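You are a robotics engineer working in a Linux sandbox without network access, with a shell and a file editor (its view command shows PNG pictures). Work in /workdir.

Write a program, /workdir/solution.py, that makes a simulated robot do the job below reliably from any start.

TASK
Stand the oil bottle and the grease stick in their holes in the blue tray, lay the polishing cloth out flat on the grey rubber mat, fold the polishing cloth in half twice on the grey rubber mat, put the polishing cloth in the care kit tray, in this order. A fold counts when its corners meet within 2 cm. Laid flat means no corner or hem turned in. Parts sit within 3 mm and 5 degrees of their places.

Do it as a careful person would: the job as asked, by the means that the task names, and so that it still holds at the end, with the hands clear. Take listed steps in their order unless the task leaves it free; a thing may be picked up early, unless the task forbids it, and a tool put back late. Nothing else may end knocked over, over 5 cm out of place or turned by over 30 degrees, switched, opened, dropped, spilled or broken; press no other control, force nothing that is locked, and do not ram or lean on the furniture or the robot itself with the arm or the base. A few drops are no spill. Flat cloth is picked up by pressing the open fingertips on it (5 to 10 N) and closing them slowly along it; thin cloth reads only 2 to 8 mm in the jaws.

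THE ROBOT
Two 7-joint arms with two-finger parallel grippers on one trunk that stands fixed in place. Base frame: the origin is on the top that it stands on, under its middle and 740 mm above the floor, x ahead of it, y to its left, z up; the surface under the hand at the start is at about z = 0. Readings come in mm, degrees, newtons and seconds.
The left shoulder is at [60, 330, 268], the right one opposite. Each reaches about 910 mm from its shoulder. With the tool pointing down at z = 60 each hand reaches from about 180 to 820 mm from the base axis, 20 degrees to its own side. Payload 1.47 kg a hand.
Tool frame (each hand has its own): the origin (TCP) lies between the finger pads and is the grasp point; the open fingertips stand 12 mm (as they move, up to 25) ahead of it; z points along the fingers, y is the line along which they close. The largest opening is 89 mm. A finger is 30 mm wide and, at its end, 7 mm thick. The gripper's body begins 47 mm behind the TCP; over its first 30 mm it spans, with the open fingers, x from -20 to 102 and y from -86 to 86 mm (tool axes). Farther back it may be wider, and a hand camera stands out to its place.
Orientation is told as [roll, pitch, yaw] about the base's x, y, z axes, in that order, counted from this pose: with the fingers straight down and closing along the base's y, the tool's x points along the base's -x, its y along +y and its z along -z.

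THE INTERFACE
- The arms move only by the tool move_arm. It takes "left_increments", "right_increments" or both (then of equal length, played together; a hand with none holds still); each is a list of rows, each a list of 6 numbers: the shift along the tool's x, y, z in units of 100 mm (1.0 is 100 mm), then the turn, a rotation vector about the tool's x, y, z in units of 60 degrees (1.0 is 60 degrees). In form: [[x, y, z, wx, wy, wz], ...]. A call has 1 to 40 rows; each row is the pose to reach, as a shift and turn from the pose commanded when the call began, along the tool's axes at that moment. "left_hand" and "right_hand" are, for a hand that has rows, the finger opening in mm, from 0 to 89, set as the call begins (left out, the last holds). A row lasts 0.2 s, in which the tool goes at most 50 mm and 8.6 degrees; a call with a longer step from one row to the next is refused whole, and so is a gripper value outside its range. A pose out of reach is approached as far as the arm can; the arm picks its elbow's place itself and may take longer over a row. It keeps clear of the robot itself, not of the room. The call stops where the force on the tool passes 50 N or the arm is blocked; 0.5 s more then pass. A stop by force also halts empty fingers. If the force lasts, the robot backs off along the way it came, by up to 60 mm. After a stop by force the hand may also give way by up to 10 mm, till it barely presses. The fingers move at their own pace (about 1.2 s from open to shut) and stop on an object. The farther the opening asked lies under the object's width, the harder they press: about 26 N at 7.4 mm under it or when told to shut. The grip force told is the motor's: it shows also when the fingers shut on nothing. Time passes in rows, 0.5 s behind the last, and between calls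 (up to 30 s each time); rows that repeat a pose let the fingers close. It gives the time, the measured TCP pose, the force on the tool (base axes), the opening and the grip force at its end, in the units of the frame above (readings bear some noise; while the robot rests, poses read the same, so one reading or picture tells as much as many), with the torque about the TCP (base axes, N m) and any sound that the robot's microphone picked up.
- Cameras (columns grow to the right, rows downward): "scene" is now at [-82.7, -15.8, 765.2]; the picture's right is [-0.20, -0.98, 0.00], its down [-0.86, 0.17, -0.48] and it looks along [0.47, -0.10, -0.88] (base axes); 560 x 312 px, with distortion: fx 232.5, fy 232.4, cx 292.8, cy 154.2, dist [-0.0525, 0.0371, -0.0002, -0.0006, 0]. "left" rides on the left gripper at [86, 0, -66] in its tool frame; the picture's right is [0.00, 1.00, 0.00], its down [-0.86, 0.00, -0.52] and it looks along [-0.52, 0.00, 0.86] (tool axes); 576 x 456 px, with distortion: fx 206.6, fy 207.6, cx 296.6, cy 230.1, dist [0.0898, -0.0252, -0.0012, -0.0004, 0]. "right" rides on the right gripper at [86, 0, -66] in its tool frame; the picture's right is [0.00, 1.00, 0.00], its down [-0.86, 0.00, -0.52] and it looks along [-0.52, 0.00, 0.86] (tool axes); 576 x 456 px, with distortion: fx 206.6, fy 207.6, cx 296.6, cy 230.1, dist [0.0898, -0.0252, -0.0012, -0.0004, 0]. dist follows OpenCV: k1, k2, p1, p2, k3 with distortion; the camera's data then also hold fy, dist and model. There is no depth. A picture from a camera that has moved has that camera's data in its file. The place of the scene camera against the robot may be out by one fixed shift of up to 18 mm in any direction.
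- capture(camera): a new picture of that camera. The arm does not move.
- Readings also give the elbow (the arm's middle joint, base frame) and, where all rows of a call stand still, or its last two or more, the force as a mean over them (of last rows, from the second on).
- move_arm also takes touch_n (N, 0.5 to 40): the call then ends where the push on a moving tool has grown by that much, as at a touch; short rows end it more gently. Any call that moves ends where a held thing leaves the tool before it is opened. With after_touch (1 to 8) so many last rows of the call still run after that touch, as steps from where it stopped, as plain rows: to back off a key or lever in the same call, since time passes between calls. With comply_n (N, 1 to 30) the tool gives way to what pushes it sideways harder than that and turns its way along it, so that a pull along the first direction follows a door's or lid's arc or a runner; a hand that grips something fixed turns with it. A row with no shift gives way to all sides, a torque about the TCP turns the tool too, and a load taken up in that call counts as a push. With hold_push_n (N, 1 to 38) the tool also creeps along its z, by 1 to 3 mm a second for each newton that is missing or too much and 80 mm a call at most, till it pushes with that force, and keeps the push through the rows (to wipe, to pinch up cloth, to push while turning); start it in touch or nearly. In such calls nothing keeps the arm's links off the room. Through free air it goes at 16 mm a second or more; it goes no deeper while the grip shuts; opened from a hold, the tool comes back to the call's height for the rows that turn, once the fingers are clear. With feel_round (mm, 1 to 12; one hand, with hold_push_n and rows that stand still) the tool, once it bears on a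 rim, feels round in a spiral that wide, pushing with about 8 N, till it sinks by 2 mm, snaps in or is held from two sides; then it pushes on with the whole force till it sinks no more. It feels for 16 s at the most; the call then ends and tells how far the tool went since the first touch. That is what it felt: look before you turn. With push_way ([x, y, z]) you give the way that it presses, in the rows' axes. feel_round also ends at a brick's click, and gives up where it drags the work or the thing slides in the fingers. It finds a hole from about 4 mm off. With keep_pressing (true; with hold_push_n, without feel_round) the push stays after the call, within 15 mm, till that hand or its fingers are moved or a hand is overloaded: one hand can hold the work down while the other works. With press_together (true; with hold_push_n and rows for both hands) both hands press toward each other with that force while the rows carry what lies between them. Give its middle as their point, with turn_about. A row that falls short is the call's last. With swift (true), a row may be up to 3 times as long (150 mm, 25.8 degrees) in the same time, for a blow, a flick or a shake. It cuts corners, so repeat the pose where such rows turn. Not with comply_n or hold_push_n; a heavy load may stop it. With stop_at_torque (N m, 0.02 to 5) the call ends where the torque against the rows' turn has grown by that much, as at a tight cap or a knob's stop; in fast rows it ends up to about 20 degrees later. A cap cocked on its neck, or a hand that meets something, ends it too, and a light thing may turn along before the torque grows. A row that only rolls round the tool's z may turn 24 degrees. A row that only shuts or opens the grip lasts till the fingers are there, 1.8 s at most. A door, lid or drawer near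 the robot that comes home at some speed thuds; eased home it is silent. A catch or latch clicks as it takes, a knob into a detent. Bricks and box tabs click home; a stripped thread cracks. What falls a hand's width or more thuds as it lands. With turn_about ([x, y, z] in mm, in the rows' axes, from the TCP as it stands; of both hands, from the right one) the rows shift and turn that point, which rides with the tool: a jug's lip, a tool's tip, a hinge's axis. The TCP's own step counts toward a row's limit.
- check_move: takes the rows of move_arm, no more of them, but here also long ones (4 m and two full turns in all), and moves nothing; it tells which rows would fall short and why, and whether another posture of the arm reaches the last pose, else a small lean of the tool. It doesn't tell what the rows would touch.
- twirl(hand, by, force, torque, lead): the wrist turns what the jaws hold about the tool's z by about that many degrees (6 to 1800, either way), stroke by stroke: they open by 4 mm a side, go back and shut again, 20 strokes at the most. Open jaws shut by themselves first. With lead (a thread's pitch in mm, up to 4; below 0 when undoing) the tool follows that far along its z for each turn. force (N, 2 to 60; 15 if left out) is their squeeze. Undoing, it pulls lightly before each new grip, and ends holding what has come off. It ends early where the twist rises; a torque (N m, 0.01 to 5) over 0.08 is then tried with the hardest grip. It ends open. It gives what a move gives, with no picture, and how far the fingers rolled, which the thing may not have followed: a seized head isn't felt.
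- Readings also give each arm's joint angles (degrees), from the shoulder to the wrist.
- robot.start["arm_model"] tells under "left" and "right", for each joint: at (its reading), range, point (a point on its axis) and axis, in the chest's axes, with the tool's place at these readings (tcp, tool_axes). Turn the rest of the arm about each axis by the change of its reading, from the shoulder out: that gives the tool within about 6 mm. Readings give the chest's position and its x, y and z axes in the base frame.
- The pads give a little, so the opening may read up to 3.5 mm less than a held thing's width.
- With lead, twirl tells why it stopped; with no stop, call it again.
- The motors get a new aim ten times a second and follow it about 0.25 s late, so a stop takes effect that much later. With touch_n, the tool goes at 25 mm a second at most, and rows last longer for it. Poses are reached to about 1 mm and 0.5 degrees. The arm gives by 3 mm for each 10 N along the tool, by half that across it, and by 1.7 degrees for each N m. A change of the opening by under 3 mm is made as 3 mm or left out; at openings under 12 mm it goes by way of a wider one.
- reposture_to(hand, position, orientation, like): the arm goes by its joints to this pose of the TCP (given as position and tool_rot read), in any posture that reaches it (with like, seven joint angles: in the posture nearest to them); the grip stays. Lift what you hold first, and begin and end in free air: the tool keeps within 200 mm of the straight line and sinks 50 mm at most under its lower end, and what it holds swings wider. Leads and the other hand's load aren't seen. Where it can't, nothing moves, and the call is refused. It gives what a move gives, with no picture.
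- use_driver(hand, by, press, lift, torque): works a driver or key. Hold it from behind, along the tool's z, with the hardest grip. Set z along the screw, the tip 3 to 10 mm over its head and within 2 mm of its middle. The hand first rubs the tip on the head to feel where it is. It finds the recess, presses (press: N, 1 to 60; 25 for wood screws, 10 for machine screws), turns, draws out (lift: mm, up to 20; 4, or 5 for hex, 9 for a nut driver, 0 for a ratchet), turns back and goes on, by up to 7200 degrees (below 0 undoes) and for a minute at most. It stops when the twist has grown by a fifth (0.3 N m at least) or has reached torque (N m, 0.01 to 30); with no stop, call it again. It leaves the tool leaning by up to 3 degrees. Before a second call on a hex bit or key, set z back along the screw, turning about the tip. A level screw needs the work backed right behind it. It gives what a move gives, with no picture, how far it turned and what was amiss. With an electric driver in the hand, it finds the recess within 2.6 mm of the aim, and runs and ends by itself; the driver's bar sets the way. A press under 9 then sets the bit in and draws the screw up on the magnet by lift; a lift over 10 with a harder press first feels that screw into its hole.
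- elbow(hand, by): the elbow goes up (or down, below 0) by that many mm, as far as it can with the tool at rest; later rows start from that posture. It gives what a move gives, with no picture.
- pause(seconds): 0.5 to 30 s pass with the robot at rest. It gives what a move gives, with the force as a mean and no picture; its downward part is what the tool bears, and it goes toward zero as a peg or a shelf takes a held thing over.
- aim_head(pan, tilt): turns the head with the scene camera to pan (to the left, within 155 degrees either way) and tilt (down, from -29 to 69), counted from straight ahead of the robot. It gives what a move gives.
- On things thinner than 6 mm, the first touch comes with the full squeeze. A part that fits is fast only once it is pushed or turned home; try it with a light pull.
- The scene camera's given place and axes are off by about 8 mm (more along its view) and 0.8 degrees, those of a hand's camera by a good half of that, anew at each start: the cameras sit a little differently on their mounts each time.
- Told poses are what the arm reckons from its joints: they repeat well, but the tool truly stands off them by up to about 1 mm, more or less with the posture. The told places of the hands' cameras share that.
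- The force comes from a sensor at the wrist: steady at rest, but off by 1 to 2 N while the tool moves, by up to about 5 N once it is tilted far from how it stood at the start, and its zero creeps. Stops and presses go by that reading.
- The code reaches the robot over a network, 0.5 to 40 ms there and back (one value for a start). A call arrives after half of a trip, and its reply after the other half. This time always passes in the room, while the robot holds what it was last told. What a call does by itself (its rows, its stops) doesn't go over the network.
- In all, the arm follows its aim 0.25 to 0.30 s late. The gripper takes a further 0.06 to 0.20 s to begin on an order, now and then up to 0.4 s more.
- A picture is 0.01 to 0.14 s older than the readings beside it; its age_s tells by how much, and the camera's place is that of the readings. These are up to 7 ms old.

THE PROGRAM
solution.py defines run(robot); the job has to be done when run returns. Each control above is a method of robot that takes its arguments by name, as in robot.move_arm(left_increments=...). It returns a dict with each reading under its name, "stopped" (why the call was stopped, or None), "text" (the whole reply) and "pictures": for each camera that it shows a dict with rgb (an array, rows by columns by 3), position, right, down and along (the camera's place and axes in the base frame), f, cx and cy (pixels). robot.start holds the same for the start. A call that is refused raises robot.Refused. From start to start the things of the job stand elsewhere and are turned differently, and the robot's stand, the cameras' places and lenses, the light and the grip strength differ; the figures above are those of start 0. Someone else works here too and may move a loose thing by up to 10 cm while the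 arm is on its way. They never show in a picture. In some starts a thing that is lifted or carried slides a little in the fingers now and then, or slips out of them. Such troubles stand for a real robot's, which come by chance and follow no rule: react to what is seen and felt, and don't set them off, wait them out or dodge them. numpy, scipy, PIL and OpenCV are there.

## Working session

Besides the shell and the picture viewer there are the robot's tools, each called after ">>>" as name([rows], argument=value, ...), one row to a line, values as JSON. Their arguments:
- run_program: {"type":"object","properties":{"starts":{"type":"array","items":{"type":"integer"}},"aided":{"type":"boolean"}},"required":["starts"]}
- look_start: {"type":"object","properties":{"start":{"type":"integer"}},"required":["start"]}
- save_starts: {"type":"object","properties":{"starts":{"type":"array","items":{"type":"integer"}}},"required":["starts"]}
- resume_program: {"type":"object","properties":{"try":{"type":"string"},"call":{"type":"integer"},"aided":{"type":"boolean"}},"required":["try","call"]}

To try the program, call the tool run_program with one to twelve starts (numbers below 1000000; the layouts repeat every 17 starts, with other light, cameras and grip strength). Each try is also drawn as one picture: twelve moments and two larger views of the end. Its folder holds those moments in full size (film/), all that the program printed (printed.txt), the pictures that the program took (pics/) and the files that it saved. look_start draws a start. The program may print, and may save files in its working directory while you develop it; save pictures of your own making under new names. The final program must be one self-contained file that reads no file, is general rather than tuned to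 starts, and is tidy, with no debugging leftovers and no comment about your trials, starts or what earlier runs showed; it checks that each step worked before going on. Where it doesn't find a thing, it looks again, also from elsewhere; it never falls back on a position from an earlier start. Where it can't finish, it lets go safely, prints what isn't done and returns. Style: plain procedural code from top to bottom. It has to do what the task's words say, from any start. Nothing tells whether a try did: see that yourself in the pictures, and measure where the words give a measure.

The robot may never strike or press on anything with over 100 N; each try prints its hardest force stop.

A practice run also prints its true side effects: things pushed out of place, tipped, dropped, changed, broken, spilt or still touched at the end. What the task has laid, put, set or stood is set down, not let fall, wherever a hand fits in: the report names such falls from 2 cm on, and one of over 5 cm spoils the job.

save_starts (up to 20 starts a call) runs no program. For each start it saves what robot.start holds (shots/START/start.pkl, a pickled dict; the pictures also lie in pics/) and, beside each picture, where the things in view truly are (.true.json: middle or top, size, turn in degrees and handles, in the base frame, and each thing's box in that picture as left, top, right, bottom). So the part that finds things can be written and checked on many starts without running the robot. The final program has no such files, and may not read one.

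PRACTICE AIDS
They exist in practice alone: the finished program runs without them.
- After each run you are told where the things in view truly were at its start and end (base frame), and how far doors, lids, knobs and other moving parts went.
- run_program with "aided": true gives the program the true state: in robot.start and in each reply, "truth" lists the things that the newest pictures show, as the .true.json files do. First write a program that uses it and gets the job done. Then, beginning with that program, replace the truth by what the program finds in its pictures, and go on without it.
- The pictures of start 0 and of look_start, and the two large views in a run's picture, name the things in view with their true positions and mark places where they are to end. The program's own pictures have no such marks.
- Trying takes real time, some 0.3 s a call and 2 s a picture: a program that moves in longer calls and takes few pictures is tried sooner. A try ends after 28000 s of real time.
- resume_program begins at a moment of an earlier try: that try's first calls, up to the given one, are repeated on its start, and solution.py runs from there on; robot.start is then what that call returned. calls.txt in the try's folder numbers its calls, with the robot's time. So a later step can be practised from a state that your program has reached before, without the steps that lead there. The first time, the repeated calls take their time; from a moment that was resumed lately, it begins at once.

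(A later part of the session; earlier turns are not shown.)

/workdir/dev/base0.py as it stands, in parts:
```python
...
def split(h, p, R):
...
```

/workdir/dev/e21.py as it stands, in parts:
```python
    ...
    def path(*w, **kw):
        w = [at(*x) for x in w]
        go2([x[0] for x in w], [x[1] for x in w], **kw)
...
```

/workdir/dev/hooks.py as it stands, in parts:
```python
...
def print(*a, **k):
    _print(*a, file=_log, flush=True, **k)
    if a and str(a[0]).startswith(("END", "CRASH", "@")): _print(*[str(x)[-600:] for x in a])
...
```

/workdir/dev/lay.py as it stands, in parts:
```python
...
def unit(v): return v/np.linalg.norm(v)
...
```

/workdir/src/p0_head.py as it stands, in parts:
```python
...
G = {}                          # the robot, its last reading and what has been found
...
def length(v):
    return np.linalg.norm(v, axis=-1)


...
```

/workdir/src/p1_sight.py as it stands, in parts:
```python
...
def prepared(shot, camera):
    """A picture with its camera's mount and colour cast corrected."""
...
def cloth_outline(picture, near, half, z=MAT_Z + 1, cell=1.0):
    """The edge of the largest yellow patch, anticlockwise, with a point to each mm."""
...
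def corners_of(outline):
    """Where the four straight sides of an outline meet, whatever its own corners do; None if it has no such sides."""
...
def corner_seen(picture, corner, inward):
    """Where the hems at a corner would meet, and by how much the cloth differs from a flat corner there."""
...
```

```bash
cd /workdir; cat dev/trace.py dev/res.py dev/hooks.py dev/load.py dev/ed.py; cat tmp/d2.py; cat dev/n1.py; cat dev/olib.py dev/q1.py
```

```text
open_trace = "find_mat find_tray held_offset find_part relay_part insert_part stow_part tip_near smooth pinch_corners close_on in_reach pinch_edge drag_out trail_out plan_relay lay_flat shake_out stretch plan_fold fold hem_ahead edge_middle flatten stow_cloth pinch_top draw_into_bay on_one_level".split()

def resume(robot):
    """rebuild G from the saved picture nearest before this moment"""
    import glob
    t, best = robot.start["t"], None
    for folder in FOLDERS:
        for f in sorted(glob.glob("/workdir/runs/%s/v*.pkl" % folder))[::-1]:
            d = pickle.load(open(f, "rb"))
            if abs(d["reading"]["t"] - t) < 0.25 and length(np.subtract(d["reading"]["left_position"], robot.start["left_position"])) < 2 \
               and length(np.subtract(d["reading"]["right_position"], robot.start["right_position"])) < 2:
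                best = f; break
            if d["reading"]["t"] < t - 1: break
        if best: break
    print("@ resumed", best)
    D["pic"] = d["pic"]; G.update(d["G"]); G.update(robot=robot, reading=robot.start); D["truth"].update({k: v for k, v in d["all"].items() if k not in D["truth"]})
def true_corners():
    return np.array(D["truth"]["polishing cloth"]["own_corners"], float)

# ================= dev hooks (not part of the final program) =================
import pickle, time, inspect, sys, traceback
np.set_printoptions(precision=1, suppress=True, linewidth=220, legacy="1.25")
_print, _log = print, open("log.txt", "w")
def print(*a, **k):
    _print(*a, file=_log, flush=True, **k)
    if a and str(a[0]).startswith(("END", "CRASH", "@")): _print(*[str(x)[-600:] for x in a])
D = {"n": 0, "T": time.time(), "truth": {}}
_SKIP = {"play", "move", "stay", "_w", "_move_arm", "_capture", "capture", "travel_together", "press_and_slide", "work_pressed", "<module>", "run", "<lambda>", "<genexpr>", "<listcomp>"}
def _who(k=3):
    f, out = sys._getframe(1), []
    while f and len(out) < k:
        if f.f_code.co_name not in _SKIP and f.f_globals is globals(): out.append(f.f_code.co_name)
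        f = f.f_back
    return out
def _note(r):
    for t in r.get("truth") or []: D["truth"][t["name"] + ("" if "centre" in t or t["name"] != "care kit tray" else " bay")] = t
def _cloth():
    t = D["truth"].get("polishing cloth")
    return "" if not t else "C %s top %d open %.2f" % (str(np.array(t["own_corners"]).astype(int).tolist()).replace(" ", ""), t["top_z"], t["lies_open"])
def _parts():
    return " ".join("%s %s t%s" % (n[0], np.array(D["truth"][n]["centre"]).astype(int), D["truth"][n].get("tilt")) for n in ("rail oil bottle", "grease stick") if n in D["truth"])
def _fmt(v):
    if isinstance(v, dict): return "{" + ", ".join("%s: %s" % (k, _fmt(x)) for k, x in v.items()) + "}" if "rgb" not in v and "outline" not in v else "<>"
    if isinstance(v, (list, tuple)): return "(" + ", ".join(_fmt(x) for x in v[:10]) + ")"
    if isinstance(v, np.ndarray): return str(v) if v.size <= 8 else "<%s>" % (v.shape,)
    if isinstance(v, (float, np.floating)): return "%.2f" % v
    return str(v)
class _Robot:
    def __init__(s, r): s.r = r; s.start = r.start; s.Refused = r.Refused; _note(r.start)
    def __getattr__(s, k): return getattr(s.r, k)
    def move_arm(s, **kw):
        r = s.r.move_arm(**kw); _note(r)
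        line = "  %.1f %s" % (r["t"], "<".join(_who(2)))
        for h in HANDS:
            if h + "_increments" in kw:
                line += " | %s %s %s F%s g%.1f/%.0f" % (h[0], np.array(r[h + "_position"]), np.array(r[h + "_tool_rot"]).round().astype(int), np.array(r[h + "_contact_force"]).round().astype(int), r[h + "_finger_gap"], r[h + "_grasp_force"])
        who = _who(9)
        print(line, (r["stopped"] or "")[:90], _parts() if any("part" in w for w in who) else _cloth() if "travel" not in who else "")
        if "short" in r["text"] or "could not" in r["text"]: print("     TEXT", [l for l in r["text"].split("\n") if "short" in l or "could not" in l], r["left_joint angles"], r["right_joint angles"])
        return r
    def capture(s, camera):
        r = s.r.capture(camera=camera); _note(r); D["n"] += 1
        name = "v%03d_%s_%s" % (D["n"], camera[0], "-".join(w for w in _who(4) if w not in ("look_down", "search_pictures"))[:30])
        keep = {k: v for k, v in G.items() if k not in ("robot", "reading")}
        pickle.dump(dict(pic=r["pictures"][camera], cam=camera, truth=r.get("truth"), all=dict(D["truth"]), G=keep, reading={k: v for k, v in G["reading"].items() if k not in ("pictures", "arm_model")}), open(name + ".pkl", "wb"))
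        print("  PIC", name)
        return r
def _trace(*names):
    for name in names:
        if name not in globals(): continue
        def make(f, name):
            def _w(*a, **k):
                T = time.process_time()
                try: out = f(*a, **k)
                except RuntimeError as e:
                    print("!!", name, "raised", e); raise
                print(">>", name, _fmt(a), "->", _fmt(out), "(cpu %.1f, real %.0f)" % (time.process_time() - T, time.time() - D["T"]))
                return out
            return _w
        globals()[name] = make(globals()[name], name)
_run = run
def run(robot):
    try: _run(_Robot(robot))
    except SystemError: print("@ out of time")
    except Exception: print("CRASH", traceback.format_exc())
    print("END", _cloth(), _parts(), "real %.0f" % (time.time() - D["T"]))
_trace(*open_trace)
import pickle, json, glob, time, sys, os
for _f in sorted(glob.glob('/workdir/src/p[0-9]*.py')): exec(open(_f).read())
np.set_printoptions(precision=2, suppress=True, linewidth=200)
def fresh():
    G.update(mount={c: np.zeros(6) for c in ("left","right","scene")}, gain={c: np.ones(3) for c in ("left","right","scene")},
      shoulder={"left": np.array([60,330,268.]), "right": np.array([60,-330,268.])}, stowed={}, holding={})
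fresh()
def shot(i):
    s=pickle.load(open('/workdir/shots/%d/start.pkl'%i,'rb'))
    t={}
    for c in ('left','right','scene'):
        for x in json.load(open('/workdir/shots/%d/pics/000_%s.true.json'%(i,c)))['things'][::-1]: t[x['name']]=x
    return s,t
def sub(f,a,b):
    f='/workdir/src/'+f if not f.startswith('/') else f
    s=open(f).read(); assert s.count(a)==1,(f,a,s.count(a)); open(f,'w').write(s.replace(a,b))
def cut(f,a,b,new):
    f='/workdir/src/'+f
    s=open(f).read(); i=s.index(a); j=s.index(b,i) if b else len(s); open(f,'w').write(s[:i]+new+s[j:])
import re,sys,glob,numpy as np
src=open('dev/lay.py').read().split('S2,S3=')[0]; exec(src)
for f in sorted(glob.glob('runs/08[24]_start*/log.txt')):
    L=open(f).read().split('\n')
    for kk in [i for i,l in enumerate(L) if l.startswith('# FOLD1')]:
        up=[x for x in L[:kk] if '<take_up' in x][-1]; lays=[x for x in L[:kk] if '<lay_down' in x and '| r' in x][-3:]; end=lays[1]; c=C(L[kk])
        flat=[x for x in L[:kk] if '<press_down' in x][-1]
        n=perp(end); side=np.sign((c[:,:2].mean(0)-(P(end,'l')+P(end,'r'))[:2]/2)@n)
        top=side*(C(up)[:,:2]-(P(up,'l')+P(up,'r'))[:2]/2)@perp(up)>0
        out=[]
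        for l in (flat,up,lays[0],lays[1],lays[2]):
            t=unit((P(l,'l')-P(l,'r'))[:2]); v=(C(l)[:,:2]-(P(l,'l')+P(l,'r'))[:2]/2)@t
            out.append('%3.0f (T%3.0f B%3.0f)'%(v[top].mean()-v[~top].mean(),v[top].mean(),v[~top].mean()))
        cf=C(flat); w=side*(cf[:,:2]-(P(flat,'l')+P(flat,'r'))[:2]/2)@perp(flat); v=(cf[:,:2]-(P(flat,'l')+P(flat,'r'))[:2]/2)@unit((P(flat,'l')-P(flat,'r'))[:2])
        print(f.split('/')[1].replace('_start',':').ljust(7),' '.join(out),'| off l %.0f r %.0f'%(w[v>0].mean(),w[v<0].mean()),'top',np.flatnonzero(top),'side',side, 'g',re.findall(r' g([\d.]+)',up))
FOLDERS = ["051_start4"]
def pairs():
    c = true_corners(); return "pairs " + " ".join("%.0f" % v for v in sorted(length(c[i] - c[j]) for i in range(4) for j in range(i))[:6])
def run(robot):
    resume(robot)
    for rows in ([[0.2, 0, 0, 0, 0, 0]], [[0.2, 0, 0, 0, 0, 0], [9, 0, 0, 0, 0, 0]]):
        r = robot.check_move(left_increments=rows, right_increments=rows); print("@", {k: v for k, v in r.items() if k not in ("truth", "pictures")})
    for step in (lambda: fold(1), lambda: fold(2), stow_cloth):
        step()
        print("@", "t%.0f" % G["reading"]["t"], _cloth(), pairs())
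    find_cloth()
def pairs():
    c = true_corners(); return "pairs %.0f" % max(length(c[i] - c[j]) for i in range(4) for j in range(i))
def offs(body, order=None):
    c = true_corners()
    if "order" not in D: D["order"] = np.argsort(c[:, 2])
    c = c[D["order"]]; l = local(c, c[0, :2], bearing(body))
    return " ".join("(%3.0f %3.0f z%2.0f)" % (*p, z) for p, z in zip(l, c[:, 2])) + " top %d " % D["truth"]["polishing cloth"]["top_z"] + pairs()
def try_stow(profile, lift, end=58, wipe=0):
    picture = prepared(D["pic"], "left"); outline = cloth_outline(picture, G["cloth"], 420); box = box_of(outline)
    edge, inward = edge_middle(box, outline, -G["body"]); print("@ mat ", offs(inward))
    entry = way_into_bay()
    tips = [at(edge + 20 * inward, lift), *way_along(profile, bay_middle() + end * entry, -entry)]
    turns = np.r_[0, np.full(len(profile), wrap(bearing(-entry) - bearing(inward)))]
    grips = {"left": (edge, inward, best_yaw("left", tips, bearing(inward) + 90 + turns))}
    hover_for_pinch(grips)
    close_on(grips, {"left": capture("left")}, 16, 4 * LAYER, PINCH_FOLDED); print("@ grip", offs(inward), reading("left", "finger_gap"))
    poses = poses_along("left", tips, yaw_now("left") + turns)
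    move({"left": poses[:2]}, step=20, rest=1); print("@ gate", offs(-entry))
    move({"left": poses[2:]}, step=20, rest=1); print("@ end ", offs(-entry))
    release(["left"], 45)
    move({"left": [shifted("left", 70 * UP)]}); print("@ free", offs(-entry), local(true_corners(), bay_middle(), bearing(entry))[:, 0])
    G["cloth"] = bay_middle(); look_at_cloth("left", G["cloth"], 200)
    if wipe:
        corner = true_corners()[:, :2].mean(0); mid = bay_middle(); side = np.sign((corner - mid) @ way(bearing(entry) + 90)) * way(bearing(entry) + 90)
        spot = at(corner + 70 * entry - 35 * side, 12); yaw = yaw_now("left")
        travel({"left": tip_pose("left", spot + 50 * UP, yaw)}, grip=20)
        move({"left": [tip_pose("left", spot + 10 * UP, yaw)]}, rest=2); press_on(["left"])
        p, R = pose_of("left")
        work_pressed({"left": [(p - at(k * wipe / 3 * entry, 0), R) for k in (0, 1, 2, 3, 3)]})
        move({"left": [shifted("left", 70 * UP)]}); print("@ wipe", offs(-entry)); look_at_cloth("left", G["cloth"], 200)
def try_wipe(by, back=60, inside=30, gap=20, across=False):
    body = G["body"]; corner = true_corners()[:, :2].mean(0)
    side = np.sign((corner - G["cloth"]) @ way(bearing(body) + 90)) * way(bearing(body) + 90)
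    spot = at(corner - back * body - inside * side, 14); yaw = best_yaw("left", [spot], [bearing(body) + (0 if across else 90)])
    print("@ before", offs(body))
    travel({"left": tip_pose("left", spot + 40 * UP, yaw)}, grip=gap)
    move({"left": [tip_pose("left", spot + 8 * UP, yaw)]}, rest=2); press_on(["left"]); print("@ pressed", offs(body))
    for k in range(2):
        p, R = pose_of("left")
        work_pressed({"left": [(p + at(k * by / 4 * body, 0), R) for k in (0, 1, 2, 2)]}); print("@ wiping", offs(body), np.round(reading("left", "contact_force")))
    move({"left": [shifted("left", 50 * UP)]}); print("@ wiped", offs(body))
    G["survey"] = G["survey"]; D["pic"] = G["robot"].capture(camera="left")["pictures"]["left"]
    look_at_cloth("left", G["cloth"]); D["pic"] = G["robot"].capture(camera="left")["pictures"]["left"]
FOLDERS = ["076_start4"]
def wipe(spot, by, along, gap=20, push=9):
    global PUSH
    PUSH = push
    spot = at(spot, 14); yaw = best_yaw("left", [spot], [bearing(along) + 90])
    travel({"left": tip_pose("left", spot + 40 * UP, yaw)}, grip=gap)
    move({"left": [tip_pose("left", spot + 8 * UP, yaw)]}, rest=2); press_on(["left"])
    p, R = pose_of("left")
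    work_pressed({"left": [(p + at(k * by / 4, 0), R) for k in (0, 1, 2, 3, 4, 4)]})
    move({"left": [shifted("left", 50 * UP)]})
def run(robot):
    resume(robot)
    body = G["body"]; corner = true_corners()[:, :2].mean(0)
    across = way(bearing(body) + 90); side = np.sign((corner - G["cloth"]) @ across) * across
    print("@ side", side @ across, "before", offs(body)); c0 = true_corners()[D["order"][0]]
    def tell(w): print("@", w, offs(body), "bottom moved", local(true_corners()[D["order"][0]], c0[:2], bearing(body)))
    wipe(corner - 35 * body - 135 * side, 16 * side, body); tell("spine edge, to hems 16"); look_at_cloth("left", G["cloth"], 170)
    wipe(corner - 35 * body - 120 * side, -28 * side, body); tell("spine edge, outward 28"); look_at_cloth("left", G["cloth"], 170)
    wipe(corner - 35 * body - 50 * side, 14 * side, body); tell("near hems, to hems 14"); look_at_cloth("left", G["cloth"], 170)
```

```bash
cd /workdir; cat dev/lay.py; python3 tmp/d2.py; for s in 4; do grep -n -E "^#|lay_down|take_up" runs/084_start$s/log.txt | tail -32 | cut -c1-330; done
```

```text
# lay.py folders -> per-layer offsets (x toward hems of the last fold, y toward the loose side) after each fold and after the draw
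import re,sys,glob,numpy as np
def nums(s): return np.array([float(x) for x in re.findall(r'-?\d+\.?\d*',s)])
def C(l): return nums(re.findall(r'C (\[\[.*?\]\])',l)[0]).reshape(4,3)
def P(l,h): return nums(re.findall(r'\| %s \[(.*?)\]'%h,l)[0])
def unit(v): return v/np.linalg.norm(v)
def perp(l): v=unit((P(l,'l')-P(l,'r'))[:2]); return np.array([v[1],-v[0]])
def fmt(c,x,y,order):
    q=np.c_[c[:,:2]@x,c[:,:2]@y]; q-=q[order].mean(0)
    return ' '.join('(%3.0f %3.0f z%2.0f)'%(*q[k],c[k,2]) for k in order)+' =%2.0f'%max(np.linalg.norm(c[a]-c[b]) for a in order for b in order), q[order]
S2,S3=[],[]
for r in sys.argv[1:]:
  for f in sorted(glob.glob('/workdir/runs/%s/log.txt'%r),key=lambda f:int(re.findall(r'start(\d+)',f)[0])):
    L=open(f).read().split('\n'); name=f.split('/')[-2].replace('_start',':'); top1=None
    for k,l in enumerate(L):
        if l.startswith('# FOLD'):
            up=[x for x in L[:k] if '<take_up' in x][-1]; lay=[x for x in L[:k] if '<lay_down' in x and '| r' in x]; end=lay[-2]; c=C(l)
            n=perp(end); side=np.sign((c[:,:2].mean(0)-(P(end,'l')+P(end,'r'))[:2]/2)@n); body=side*n
            top=side*(C(up)[:,:2]-(P(up,'l')+P(up,'r'))[:2]/2)@perp(up)>0
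            if l.startswith('# FOLD1'):
                top1=top; t=np.array([-body[1],body[0]]); out=[]
                for e in (1,-1):
                    ks=np.argsort(e*c[:,:2]@t)[2:]; ks=ks[np.argsort(top[ks])]; d=c[ks[1]]-c[ks[0]]
                    out.append('T-B (%3.0f out %3.0f) zB%2.0f zT%2.0f'%(d[:2]@body,e*d[:2]@t,c[ks[0],2],c[ks[1],2]))
                print(name,'F1',' | '.join(out))
            elif top1 is not None:
                rank=np.where(top,np.where(top1,3,2),np.where(top1,0,1)); order=list(np.argsort(rank))
                t=np.array([-body[1],body[0]]); loose=np.sign((c[:,:2].mean(0)-(P(end,'l')+P(end,'r'))[:2]/2)@t); y=loose*t
                s,q2=fmt(c,body,y,order); print(name,'   F2',s,'roll %.0f'%abs(nums(re.findall(r'\| r \[.*?\] \[(.*?)\]',end)[0])[0]))
                if np.abs(q2).max()<14: S2.append(q2)
        if l.startswith('# DRAWN'):
            x=-unit(np.array([1,1.])) if 'start3/' not in f else np.array([0,-1.]); s,q=fmt(C(l),x,loose*np.array([-x[1],x[0]]),order); print(name,'   DR',s)
            if np.abs(q2).max()<14: S3.append(q-q2)
np.set_printoptions(precision=1,suppress=True)
for n,S in (('F2',S2),('draw change',S3)):
    if S: print(n,len(S),'mean',np.mean(S,0).tolist().__repr__() if 0 else np.mean(S,0).ravel(),'sd',np.std(S,0).ravel())
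082:0     6 (T  5 B -1)   7 (T  4 B -3)   6 (T  3 B -3)   7 (T  1 B -6)   6 (T -0 B -7) | off l 3 r -2 top [0 3] side -1.0 g ['3.2', '2.9']
082:1    -4 (T -2 B  2)  -6 (T -3 B  3) -11 (T -9 B  2)  -9 (T -5 B  5)  -9 (T -4 B  5) | off l -9 r -2 top [1 2] side -1.0 g ['2.7', '2.3']
082:1    -5 (T -2 B  3)  -6 (T -5 B  1)  -4 (T -6 B -2)  -1 (T -4 B -3)  -1 (T -3 B -2) | off l -12 r -7 top [1 2] side -1.0 g ['2.3', '2.7']
082:10    2 (T 10 B  7)  12 (T 17 B  5)  14 (T 17 B  2)  12 (T 14 B  2)  12 (T 14 B  2) | off l -0 r -2 top [2 3] side -1.0 g ['3.0', '3.0']
082:2     3 (T  2 B -1)   4 (T  2 B -2)   5 (T  1 B -4)  18 (T -0 B-18)  18 (T  1 B-18) | off l -2 r 2 top [2 3] side -1.0 g ['2.8', '2.8']
082:6    -4 (T  6 B 11)  -6 (T  2 B  8)  -3 (T  4 B  7)  -2 (T  5 B  6)  -2 (T  4 B  5) | off l 0 r 3 top [0 1] side -1.0 g ['2.8', '2.8']
082:7    -4 (T -4 B -0)   5 (T  1 B -4)   7 (T -1 B -8)   6 (T -2 B -8)   6 (T -2 B -8) | off l 3 r -0 top [2 3] side -1.0 g ['3.3', '2.4']
082:9     2 (T  3 B  1)   6 (T  6 B -1)   4 (T  3 B -1)   4 (T  3 B -1)   4 (T  2 B -2) | off l 5 r -2 top [0 1] side -1.0 g ['2.9', '2.9']
084:1    13 (T  8 B -5)  11 (T  7 B -4)   6 (T  3 B -3)   7 (T  5 B -2)   7 (T  6 B -2) | off l -1 r -2 top [0 1] side -1.0 g ['2.3', '2.7']
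084:11   -9 (T -1 B  7)  -8 (T -1 B  6)  -8 (T -1 B  7)  -7 (T  1 B  8)  -7 (T  1 B  8) | off l -1 r -3 top [1 2] side -1.0 g ['2.4', '2.9']
084:12    7 (T  5 B -2)   9 (T  6 B -3)   7 (T  4 B -3)   3 (T  1 B -2)   3 (T  0 B -3) | off l 1 r 1 top [0 3] side -1.0 g ['2.9', '2.9']
084:13   -5 (T  2 B  7)  -5 (T  3 B  8)  -6 (T  1 B  7)  -5 (T  2 B  7)  -5 (T  2 B  8) | off l 0 r 0 top [2 3] side -1.0 g ['3.0', '3.3']
084:14  -12 (T -5 B  7) -11 (T -2 B  9) -14 (T -6 B  8) -10 (T -6 B  3) -10 (T -7 B  3) | off l -0 r 4 top [2 3] side -1.0 g ['2.9', '2.6']
084:15    5 (T  1 B -4)   5 (T  3 B -3)   8 (T  4 B -4)   6 (T  4 B -2)   6 (T  5 B -2) | off l -2 r -4 top [2 3] side -1.0 g ['2.4', '2.9']
084:4     6 (T  5 B -1)   7 (T  4 B -3)   7 (T  0 B -7)  15 (T -1 B-16)  15 (T -1 B-17) | off l 2 r 5 top [2 3] side -1.0 g ['3.2', '2.5']
084:5     4 (T  1 B -2)   7 (T  5 B -2)   7 (T  3 B -4)   7 (T  1 B -5)   6 (T  0 B -6) | off l -4 r -3 top [2 3] side -1.0 g ['3.2', '2.5']
084:6    -0 (T  0 B  1)   2 (T  0 B -1)  -0 (T -1 B -1)  -3 (T -1 B  2)  -3 (T -1 B  1) | off l 1 r 5 top [2 3] side -1.0 g ['2.5', '2.8']
084:8    -7 (T -1 B  6)  -5 (T  0 B  5)  -2 (T  0 B  3)  -3 (T -5 B -2)  -3 (T -6 B -3) | off l 5 r 3 top [1 2] side -1.0 g ['2.8', '2.4']
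084:9     3 (T  4 B  1)   8 (T  6 B -2)   4 (T  3 B -1)   5 (T  3 B -2)   5 (T  3 B -2) | off l 4 r -0 top [1 2] side -1.0 g ['2.9', '2.9']
100:# FLAT? none t165 C [[85,-235,1],[143,-126,1],[287,-209,1],[263,-322,1]] top 66 open 0.32
111:  182.7 move_arm<take_up | l [ 276.7 -216.8   34.9] [  5   0 110] F[ 0  0 -1] g3.2/28  C [[85,-235,1],[143,-126,1],[273,-214,9],[256,-325,1]] top 66 open 0.30
128:  205.5 move_arm<take_up | r [281.3   4.1  39.2] [ -4   0 168] F[0 0 0] g2.5/9  C [[282,5,22],[319,79,4],[448,247,33],[458,155,4]] top 81 open 0.35
152:  236.3 move_arm<take_up | l [406.2  20.1  36.8] [ 4  0 89] F[ 0  0 -1] g2.9/4  C [[253,-150,38],[404,17,13],[224,141,8],[363,125,5]] top 46 open 0.48
181:# shaken t272 C [[665,40,5],[495,192,4],[239,5,7],[473,-204,4]] top 33 open 0.83
188:# FLAT? none t280 C [[665,40,5],[495,192,4],[239,5,7],[473,-204,4]] top 33 open 0.83
205:  298.2 move_arm<take_up | l [483.2 172.1  38.3] [  3   0 176] F[0 0 0] g3.2/3 | r [284.    1.8  38.3] [-4  0 86] F[0 0 0] g2.5/6  C [[665,40,5],[494,170,13],[285,10,30],[473,-204,4]] top 33 open 0.79
229:# relaid t328 C [[745,25,4],[498,220,4],[283,10,18],[517,-219,7]] top 18 open 0.97
235:# FLAT? [327. 330. 338. 320.] mat -4 t336 C [[745,25,4],[498,220,4],[283,10,18],[517,-219,7]] top 18 open 0.97
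252:  355.2 move_arm<take_up | l [315.4   6.5  38.9] [  4   0 -88] F[ 0  0 -1] g2.5/3 | r [ 514.2 -180.7   37. ] [  -4    0 -178] F[ 0 -1  0] g2.1/28  C [[745,25,4],[498,220,4],[315,12,37],[516,-179,20]] top 37 open 0.95
275:# relaid t385 C [[498,-234,4],[727,10,4],[484,241,7],[257,-3,4]] top 10 open 1.00
281:# FLAT? [335. 334. 336. 327.] mat -8 t393 C [[498,-234,4],[727,10,4],[484,241,7],[257,-3,4]] top 10 open 1.00
284:#c 3 f4(1,z4)
289:#c 0 f5(4,z4)
296:#c 1 f4(2,z4)
301:#c 2 f5(5,z7)
302:# FLAT sides [335. 335. 333. 334.] z [4. 4. 7. 4.] t429 C [[498,-234,4],[727,10,4],[484,241,7],[257,-3,4]] top 10 open 1.00
339:  458.8 move_arm<take_up | l [590.2 106.8  37.5] [  -1    0 -133] F[0 0 0] g3.2/3 | r [ 394.1 -106.2   38.6] [   0    0 -133] F[ 0 -1  0] g2.5/28  C [[485,-224,4],[714,20,4],[498,229,6],[270,-18,4]] top 30 open 0.92
340:  462.8 move_arm<lay_down | l [529.2 227.4 204.4] [   0    0 -150] F[0 0 0] g3.2/3 | r [282.   86.4 204.9] [   0    0 -150] F[ 0 -1  0] g2.5/28  C [[268,54,33],[543,233,35],[546,246,27],[261,76,31]] top 196 open 0.10
341:  466.5 move_arm<lay_down | l [646.2  23.6  53. ] [   0    0 -150] F[ 0  0 -1] g3.2/3 | r [ 397.9 -118.2   53.4] [   0    0 -150] F[0 0 0] g2.5/28  C [[307,-17,4],[586,122,10],[593,164,23],[304,-4,4]] top 45 open 0.48
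343:  469.2 move_arm<lay_down | l [646.8  23.9 103.6] [   0    0 -150] F[ 0  0 -1] g35.9/0 | r [ 397.7 -117.6  104. ] [   0    0 -150] F[0 0 0] g35.5/0  C [[307,-17,4],[586,123,10],[593,164,23],[304,-4,4]] top 23 open 0.51
344:# FOLD1 (  0   0 z10) ( 32 -27 z23) max 44 | (  0   0 z 4) (-13   4 z 4) max 13 t469 C [[307,-17,4],[586,123,10],[593,164,23],[304,-4,4]] top 23 open 0.51
380:  508.7 move_arm<take_up | l [451.5  70.9  40. ] [ -1 -20 -59] F[0 0 1] g2.5/28 | r [520.2 -45.8  41.2] [  1  -8 120] F[ 0 -1  0] g2.5/28  C [[320,0,4],[568,111,5],[576,151,15],[329,10,4]] top 41 open 0.45
381:  512.7 move_arm<lay_down | l [328.8  71.1 202.8] [-29 -18 -80] F[0 1 1] g2.5/28 | r [328.3 -59.9 201.2] [28 -7 86] F[ 0  0 -1] g2.1/28  C [[312,86,29],[325,59,45],[334,67,26],[284,60,39]] top 197 open 0.10
382:  516.4 move_arm<lay_down | l [564.   72.5  42.5] [-30 -18 -80] F[0 1 0] g2.5/28 | r [564.4 -60.4  42.9] [28 -7 86] F[ 0 -1 -1] g2.1/28  C [[403,83,17],[421,54,6],[407,65,4],[406,52,15]] top 43 open 0.25
384:  519.1 move_arm<lay_down | l [586.2  89.6  83. ] [-30 -18 -80] F[-1  1  0] g35.5/0 | r [587.  -67.5  86. ] [28 -7 86] F[ 0 -1 -1] g35.9/0  C [[403,83,17],[421,54,6],[407,65,4],[406,53,16]] top 34 open 0.26
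385:# FOLD2 (  0   0 z 4) (-14  11 z 6) (  1  12 z16) (  4 -18 z17) max 36 t519 C [[403,83,17],[421,54,6],[407,65,4],[406,53,16]] top 34 open 0.26
414:  560.0 move_arm<take_up | l [535.1   1.2  36.4] [14  0 91] F[ 0  0 -1] g3.2/28  C [[398,80,21],[418,53,8],[407,65,4],[412,53,17]] top 38 open 0.24
419:# DRAWN (  0   0 z 5) (-15  11 z 7) (  1  -6 z14) (-13  -6 z14) max 24 t569 C [[647,209,14],[670,209,7],[652,206,5],[657,220,14]] top 30 open 0.26
426:# STOWED t572 C [[647,209,14],[670,209,7],[652,206,5],[657,220,14]] top 30 open 0.26
```

```bash
cd /workdir; python3 dev/lay.py '082_start*' '084_start*'; cat dev/pk.py
```

```text
082:0 F1 T-B (  2 out  -9) zB 4 zT20 | T-B (  7 out   4) zB 4 zT 5
082:0    F2 ( -4   8 z 5) (  6   9 z 6) (  8  -8 z 8) (-10 -10 z22) =29 roll 20
082:0    DR ( -2  10 z 6) (  9   6 z 6) ( 10 -10 z 8) (-18  -7 z24) =35
082:1 F1 T-B ( 13 out   5) zB20 zT33 | T-B (  2 out -13) zB 7 zT 5
082:1 F1 T-B (-10 out  -3) zB 7 zT20 | T-B (-39 out  -5) zB 8 zT 6
082:1    F2 ( -5 -23 z 8) (  1  19 z 4) (  6  11 z12) ( -2  -8 z24) =43 roll 28
082:1    DR (  6 -17 z 9) (  4  15 z 5) (  6   5 z18) (-16  -3 z20) =33
082:2 F1 T-B (  4 out   0) zB 4 zT 4 | T-B ( 43 out  36) zB 5 zT18
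082:2    F2 ( -1   5 z 4) (-10 -26 z 6) (  3  18 z 4) (  8   2 z16) =46 roll 28
082:2    DR (  2   6 z 5) (-13 -25 z 7) ( 12  17 z 5) ( -1   2 z14) =50
082:6 F1 T-B (  6 out   2) zB 4 zT10 | T-B (  4 out  -2) zB 4 zT 5
082:6    F2 (-32  44 z 4) ( 16  -8 z 4) ( 37 -72 z 4) (-21  36 z 8) =135 roll 20
082:7 F1 T-B ( 14 out  -8) zB 4 zT 4 | T-B (  2 out   3) zB11 zT17
082:7    F2 ( -0  -5 z 4) (-16   2 z 5) ( 12   5 z 4) (  5  -2 z 8) =28 roll 28
082:7    DR (  4  -6 z 5) (-21   5 z 5) ( 11   3 z 5) (  6  -3 z 8) =32
082:9 F1 T-B (  2 out  -2) zB 4 zT 4 | T-B ( 10 out   5) zB 9 zT11
082:9    F2 (  2  53 z12) (-12 -52 z 4) (  6 -51 z 4) (  3  49 z12) =106 roll 20
082:10 F1 T-B ( -2 out -12) zB 4 zT18 | T-B ( -7 out  11) zB10 zT 6
082:10    F2 (  2 -15 z 5) (  1   6 z 4) (  0  13 z 4) ( -4  -4 z23) =29 roll 20
082:10    DR (  5 -14 z 7) (  7   3 z 5) (  5  10 z 7) (-17   1 z22) =30
084:1 F1 T-B (  3 out -11) zB 4 zT 4 | T-B (  7 out   4) zB 5 zT17
084:4 F1 T-B ( 13 out  -4) zB 4 zT 4 | T-B ( 32 out  26) zB10 zT23
084:4    F2 (  2   1 z 4) (-12 -10 z 6) (  6  19 z17) (  3 -11 z16) =36 roll 28
084:4    DR (  7  -0 z 5) ( -8 -11 z 7) (  8   5 z14) ( -7   6 z14) =24
084:5 F1 T-B (  6 out  -7) zB 4 zT 8 | T-B (  4 out   6) zB 4 zT 5
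084:5    F2 ( -9  64 z 6) (-23 -106 z 4) ( 47 -26 z 4) (-14  68 z11) =174 roll 28
084:6 F1 T-B (  3 out   2) zB 5 zT 7 | T-B (  4 out  -3) zB 4 zT 4
084:6    F2 ( -9   3 z 5) (  1   2 z 8) (  5  -3 z 9) (  4  -1 z10) =16 roll 28
084:6    DR ( -3   0 z 7) (  3   1 z10) (  6  -4 z13) ( -6   3 z10) =14
084:8 F1 T-B (  6 out   5) zB 4 zT 7 | T-B (  3 out  -2) zB 4 zT 5
084:8    F2 ( -9  -2 z 4) (  3   3 z 6) (  4  -3 z 9) (  2   2 z12) =14 roll 28
084:8    DR (  1  -4 z 6) (  4   2 z 8) (  6  -5 z11) (-10   7 z14) =20
084:9 F1 T-B (  1 out  -6) zB 6 zT12 | T-B (  6 out   3) zB 4 zT 7
084:9    F2 ( -5  -4 z 4) (  1   1 z11) (  5   8 z15) ( -1  -5 z18) =18 roll 28
084:9    DR ( -2  -2 z 5) (  3  -0 z12) (  4   7 z16) ( -4  -4 z19) =16
084:11 F1 T-B (  4 out   8) zB 4 zT 8 | T-B ( 13 out  -6) zB10 zT 4
084:11    F2 ( -9   0 z 4) (  1  -1 z 4) (  6   7 z 9) (  3  -5 z14) =17 roll 28
084:11    DR ( -8   1 z 6) (  5  -4 z 5) (  8   3 z11) ( -6  -1 z15) =17
084:12 F1 T-B (  0 out  -1) zB 4 zT10 | T-B ( 18 out   5) zB 8 zT 8
084:12    F2 ( -7  -0 z 6) (  5   1 z10) (  7   0 z11) ( -5  -1 z16) =14 roll 28
084:12    DR ( -7   3 z 6) (  7   0 z14) (  8  -1 z15) ( -7  -2 z15) =18
084:13 F1 T-B (  2 out   6) zB 4 zT 5 | T-B (  5 out  -5) zB 8 zT13
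084:13    F2 ( -7  -1 z 4) (  3  10 z 4) (  6  -1 z 6) ( -3  -7 z12) =20 roll 28
084:13    DR ( -6   1 z 5) (  7   8 z 5) (  9  -4 z 7) (-10  -6 z13) =23
084:14 F1 T-B (  6 out   7) zB 4 zT 4 | T-B (  5 out -12) zB 8 zT10
084:14    F2 (-20 -11 z 6) (  6  17 z 4) ( 10  -5 z 5) (  5  -0 z 7) =38 roll 28
084:14    DR (-21  -3 z 7) ( 10  16 z 5) ( 10 -15 z 7) (  1   1 z18) =36
084:15 F1 T-B (  2 out  -6) zB 8 zT 7 | T-B (  6 out   7) zB 4 zT14
F2 7 mean [-7.   0.6  2.6  3.5  5.7 -0.1 -1.4 -3.9] sd [1.9 3.6 1.9 4.  1.  5.1 4.3 3.7]
draw change 7 mean [ 3.   0.7  2.8 -1.6  1.6 -1.7 -7.4  2.5] sd [3.3 2.2 1.2 0.8 1.2 1.  3.  2.2]
# pk.py n(1|2) cols cell folders -> rectified, contrast-enhanced close-ups of the folded corners (body to the top)
exec(open('/workdir/dev/load.py').read())
def peeks(folder,n):
    for f in sorted(glob.glob('/workdir/runs/%s/v*peek*.pkl'%folder)):
        d=pickle.load(open(f,'rb'))
        if d['G']['folds']==n and d['all']['polishing cloth']['lies_open']<(0.3 if n==2 else 0.6): yield f,d
def rectified(f,d,cell,half=55,marks=True):
    G.update(d['G']); pic=prepared(d['pic'],d['cam']); c=np.array(d['all']['polishing cloth']['own_corners'],float)
    p=np.array(d['reading'][d['cam']+'_position'][:2]); yaw=d['reading'][d['cam']+'_tool_rot'][2]
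    near=c[length(c[:,:2]-p)<120]; mid=near[:,:2].mean(0)+18*way(yaw)
    g=grid((0,0),half,cell); ground=mid-g[...,:1]*way(yaw)-g[...,1:]*way(yaw+90)
    rc=project(pic,at(ground,5)); im=np.stack([map_coordinates(pic['rgb'][...,k],rc,order=3) for k in (2,1,0)],-1).clip(0,255).astype(np.uint8).copy()
    for q in near:
        hit=pic['place']+(q-pic['place'])*(5-pic['place'][2])/(q[2]-pic['place'][2]); l=-local(hit,mid,yaw)
        if marks: cv2.circle(im,tuple(np.int32((l[::-1]+half)/cell).tolist()),3,(0,0,255),1,cv2.LINE_AA)
    lab='%s %.0f'%(f.split('/')[-2].replace('_start',':'),max(length(a-b) for a in near for b in near))
    cv2.putText(im,lab,(3,12),0,0.45,(0,0,0),3);cv2.putText(im,lab,(3,12),0,0.45,(255,255,255),1)
    return im
def sheet(ims,cols):
    while len(ims)%cols: ims.append(np.zeros_like(ims[0]))
    cv2.imwrite('/workdir/tmp/a.png',np.vstack([np.hstack(ims[k:k+cols]) for k in range(0,len(ims),cols)]))
if len(sys.argv)>4 and sys.argv[0].endswith('pk.py'):
    sheet([rectified(f,d,float(sys.argv[3])) for r in sys.argv[4:] for f,d in peeks(r,int(sys.argv[1]))],int(sys.argv[2]))
```

```bash
cd /workdir; ls runs/084_start14/*.pkl | tail -30 | xargs -n1 basename | tr '\n' ' '; cat > tmp/d3.py <<'E'
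exec(open('/workdir/dev/load.py').read())
import re
def shear(c):  # >0: diagonal 0-2 longer
    return (length(c[0,:2]-c[2,:2])-length(c[1,:2]-c[3,:2]))/2**.5
for r in sorted(glob.glob('runs/08[24]_start*'),key=lambda f:(f[:8],int(f.split('start')[1].split('.')[0]))):
    if not os.path.isdir(r): continue
    fs=sorted(glob.glob(r+'/v*.pkl'))
    for i,f in enumerate(fs):
        if 'find_cloth' not in f or 'fold' not in f and 'lying' not in f: continue
        d=pickle.load(open(f,'rb'))
        if d['G']['folds']!=0: continue
        G.update(d['G']); pic=prepared(d['pic'],d['cam']); t=np.array(d['all']['polishing cloth']['own_corners'],float)
        o=cloth_outline(pic,t[:,:2].mean(0),420); c=corners_of(o)
        if c is None: print(r,'none'); continue
        c=c[[length(c-q[:2]).argmin() for q in t]]
        # close looks
        seen={}
        for g in fs[max(0,i-14):i]:
            if 'smooth_corner' in g:
                e=pickle.load(open(g,'rb')); G.update(e['G']); p=prepared(e['pic'],e['cam']); hp=np.array(e['reading'][e['cam']+'_position'][:2]); k=length(t[:,:2]-hp).argmin()
                try: seen[k]=corner_seen(p,c[k],unit(c.mean(0)-c[k]))[0]
                except RuntimeError: pass
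        s2=shear(np.array([seen[k] for k in range(4)])) if len(seen)==4 else np.nan
        print(r[5:],'true %5.1f quad %5.1f close %5.1f'%(shear(t),shear(c),s2),'z',t[:,2],'quad-true (inward)',np.round([ (c[k]-t[k,:2])@unit(c.mean(0)-c[k]) for k in range(4)]))
E
python3 tmp/d3.py
```

```text
v047_l_pinch_edge-shake_out-flatten-s.pkl v048_r_look_at_cloth-pinch_tip-shake_.pkl v049_r_pinch_corners-pinch_tip-shake_.pkl v050_l_look_at_cloth-pinch_tip-shake_.pkl v051_l_pinch_corners-pinch_tip-shake_.pkl v052_l_look_at_cloth-find_cloth-flatt.pkl v053_l_pinch_corners-lay_again-flatte.pkl v054_r_pinch_corners-lay_again-flatte.pkl v055_l_look_at_cloth-find_cloth-flatt.pkl v056_l_smooth_corner-flatten-see_to_c.pkl v057_r_smooth_corner-flatten-see_to_c.pkl v058_r_smooth_corner-flatten-see_to_c.pkl v059_r_smooth_corner-flatten-see_to_c.pkl v060_r_smooth_corner-flatten-see_to_c.pkl v061_l_smooth_corner-flatten-see_to_c.pkl v062_r_smooth_corner-flatten-see_to_c.pkl v063_l_look_at_cloth-find_cloth-lying.pkl v064_l_hem_ahead-fold-see_to_cloth-wo.pkl v065_r_hem_ahead-fold-see_to_cloth-wo.pkl v066_l_peek-see_to_cloth-worked.pkl v067_r_peek-see_to_cloth-worked.pkl v068_l_look_at_cloth-find_cloth-lying.pkl v069_l_hem_ahead-bare_lower_hem-fold-.pkl v070_l_hem_ahead-bare_lower_hem-fold-.pkl v071_r_peek-see_to_cloth-worked.pkl v072_l_find_tray-stow_cloth.pkl v073_l_look_at_cloth-find_cloth-lying.pkl v074_l_draw_into_bay-stow_cloth-see_t.pkl v075_l_find_tray-stow_cloth.pkl v076_l_look_at_cloth-find_cloth-lying.pkl 082_start0 true  11.0 quad   1.3 close   nan z [ 4.  4.  4. 20.] quad-true (inward) [ 7. -2. -1. -6.]
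082_start1 true  10.6 quad   4.0 close   nan z [ 4.  4. 15.  9.] quad-true (inward) [  3. -14.  -6.   2.]
082_start1 true  10.7 quad   0.2 close   nan z [ 4.  4. 13. 10.] quad-true (inward) [  9. -19.  -8.   6.]
082_start2 true  -0.7 quad   1.2 close   nan z [14.  4. 14.  4.] quad-true (inward) [-3. -2.  1.  2.]
runs/082_start6 none
082_start7 true  -0.8 quad  -3.2 close   nan z [ 7.  4. 14.  4.] quad-true (inward) [ 0. -2.  1. -0.]
082_start9 true   9.2 quad  -2.3 close   nan z [ 4.  4. 10. 12.] quad-true (inward) [  2.  -3.  -2. -12.]
082_start10 true   4.2 quad  -3.4 close   nan z [ 9.  4.  4. 15.] quad-true (inward) [-1. -0.  5. -6.]
084_start1 true  13.5 quad  10.2 close   9.0 z [9. 4. 5. 4.] quad-true (inward) [-0. -4.  2.  1.]
084_start4 true   3.6 quad   3.8 close   1.5 z [4. 4. 7. 4.] quad-true (inward) [-4. -1.  5.  3.]
084_start5 true   2.9 quad   0.5 close   0.9 z [6. 4. 4. 7.] quad-true (inward) [ 4.  3. -1. -3.]
084_start6 true   3.6 quad   5.4 close   4.8 z [13.  4.  4.  4.] quad-true (inward) [-2.  3.  3.  1.]
084_start8 true   5.0 quad   5.1 close   4.5 z [7. 4. 4. 4.] quad-true (inward) [-3.  3.  1. -5.]
084_start9 true   7.7 quad   4.7 close   6.8 z [4. 9. 4. 9.] quad-true (inward) [-1. -4.  1. -0.]
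084_start11 true   7.1 quad  15.2 close   9.3 z [4. 4. 8. 4.] quad-true (inward) [-3.  1. -2.  5.]
084_start12 true   6.6 quad   1.8 close   0.4 z [ 4. 16.  4.  9.] quad-true (inward) [ 0. -8. -1.  0.]
084_start13 true   4.9 quad   6.3 close   3.2 z [ 4. 11.  4. 10.] quad-true (inward) [ 1.  3. -2. -3.]
084_start14 true  16.2 quad   5.9 close   4.3 z [ 4. 16.  4. 10.] quad-true (inward) [ 3. -5.  3. -3.]
084_start15 true   7.2 quad   3.9 close   2.5 z [ 4. 10.  6.  4.] quad-true (inward) [ 5. -0.  1.  2.]
```

```bash
cd /workdir; grep -E "^#|Trouble" runs/084_start3/log.txt | cut -c1-200; ls runs/084_start3/*find_cloth*.pkl | xargs -n1 basename | tr '\n' ' '; cat dev/tv2.py
```

```text
Trouble: the oil bottle has slid in the fingers
# FLAT? none t215 C [[175,-255,1],[129,-136,1],[291,-80,1],[338,-200,1]] top 63 open 0.34
# shaken t327 C [[482,64,4],[149,62,11],[132,386,4],[465,390,9]] top 21 open 0.95
# FLAT? [324. 333. 327. 315.] mat -6 t336 C [[482,64,4],[149,62,11],[132,386,4],[465,390,9]] top 21 open 0.95
# relaid t384 C [[465,72,7],[175,109,4],[149,424,1],[478,397,11]] top 20 open 0.95
# FLAT? none t394 C [[465,72,7],[175,109,4],[149,424,1],[478,397,11]] top 20 open 0.95
# relaid t439 C [[465,68,8],[132,87,4],[178,413,4],[470,393,10]] top 27 open 0.95
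# FLAT? [329. 324. 316. 332.] mat 15 t449 C [[465,68,8],[132,87,4],[178,413,4],[470,393,10]] top 27 open 0.95
# relaid t496 C [[468,64,9],[135,87,4],[147,418,2],[478,392,11]] top 13 open 0.99
# FLAT? [334. 325. 328. 332.] mat 16 t506 C [[468,64,9],[135,87,4],[147,418,2],[478,392,11]] top 13 open 0.99
# relaid t552 C [[468,59,6],[151,84,4],[168,408,4],[476,392,10]] top 21 open 0.97
# FLAT? [320. 328. 323. 330.] mat 6 t562 C [[468,59,6],[151,84,4],[168,408,4],[476,392,10]] top 21 open 0.97
# relaid t607 C [[466,71,7],[132,94,4],[153,426,1],[478,397,14]] top 14 open 0.99
# FLAT? [334. 339. 331. 328.] mat 18 t616 C [[466,71,7],[132,94,4],[153,426,1],[478,397,14]] top 14 open 0.99
# relaid t662 C [[477,63,4],[147,75,4],[162,404,4],[467,386,9]] top 24 open 0.94
# FLAT? [333. 326. 312. 325.] mat -3 t671 C [[477,63,4],[147,75,4],[162,404,4],[467,386,9]] top 24 open 0.94
# relaid t716 C [[477,61,4],[163,59,4],[153,390,4],[459,391,8]] top 22 open 0.94
Trouble: the cloth would not lie flat
# FLAT? [330. 319. 330. 319.] mat -12 t727 C [[477,61,4],[163,59,4],[153,390,4],[459,391,8]] top 22 open 0.94
# relaid t772 C [[469,58,4],[160,78,4],[173,403,4],[469,387,10]] top 22 open 0.93
# FLAT? [322. 330. 314. 323.] mat -4 t781 C [[469,58,4],[160,78,4],[173,403,4],[469,387,10]] top 22 open 0.93
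v032_s_survey-find_cloth-flatten.pkl v033_r_look_at_cloth-find_cloth-flatt.pkl v039_l_look_at_cloth-find_cloth-flatt.pkl v042_l_look_at_cloth-find_cloth-flatt.pkl v043_l_look_at_cloth-find_cloth-flatt.pkl v046_l_look_at_cloth-find_cloth-flatt.pkl v047_l_look_at_cloth-find_cloth-flatt.pkl v050_l_look_at_cloth-find_cloth-flatt.pkl v051_l_look_at_cloth-find_cloth-flatt.pkl v054_l_look_at_cloth-find_cloth-flatt.pkl v055_l_look_at_cloth-find_cloth-flatt.pkl v058_l_look_at_cloth-find_cloth-flatt.pkl v059_l_look_at_cloth-find_cloth-flatt.pkl v062_l_look_at_cloth-find_cloth-flatt.pkl v063_l_look_at_cloth-find_cloth-flatt.pkl v066_l_look_at_cloth-find_cloth-flatt.pkl v069_l_look_at_cloth-find_cloth-flatt.pkl v070_l_look_at_cloth-find_cloth-flatt.pkl # tv2.py cols half cell files... -> tmp/a.png top views about the true cloth centre (x up, y left)
exec(open('/workdir/dev/load.py').read())
def view(f,half,cell,mid=None,z=4):
    d=pickle.load(open(f,'rb')); G.update(d['G']); pic=prepared(d['pic'],d['cam'])
    t=[x for x in d['truth'] or [] if x['name']=='polishing cloth']
    t=t[0] if t else d['all'].get('polishing cloth')
    if mid is None: mid=t['centre'][:2] if t and half>150 else d['reading'][d['cam']+'_position'][:2] if t else G['cloth']
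    ground=grid(mid,half,cell); rc=project(pic,at(ground,z))
    im=np.stack([map_coordinates(pic['rgb'][...,k],rc,order=1) for k in (2,1,0)],-1).clip(0,255).astype(np.uint8).copy()
    for k,c in enumerate(t['own_corners'] if t else []):
        cv2.circle(im,tuple(np.int32(np.round((np.array(c[:2])-ground[0,0])/cell))[::-1].tolist()),4,[(0,0,255),(255,0,0),(255,0,255),(0,0,0)][k],1,cv2.LINE_AA)
    im=im[::-1,::-1].copy()
    lab=f.split('/')[-2].replace('_start',':')+' '+os.path.basename(f)[1:6]+' '+os.path.basename(f)[7:-4].replace('look_at_cloth-','')[:14]
    cv2.putText(im,lab,(3,12),0,0.4,(0,0,0),3);cv2.putText(im,lab,(3,12),0,0.4,(255,255,255),1)
    return im
def sheet(ims,cols):
    while len(ims)%cols: ims.append(np.zeros_like(ims[0]))
    cv2.imwrite('/workdir/tmp/a.png',np.vstack([np.hstack(ims[k:k+cols]) for k in range(0,len(ims),cols)]))
if __name__=='__main__' and len(sys.argv)>4:
    sheet([view(f,float(sys.argv[2]),float(sys.argv[3])) for f in sys.argv[4:]],int(sys.argv[1]))
```

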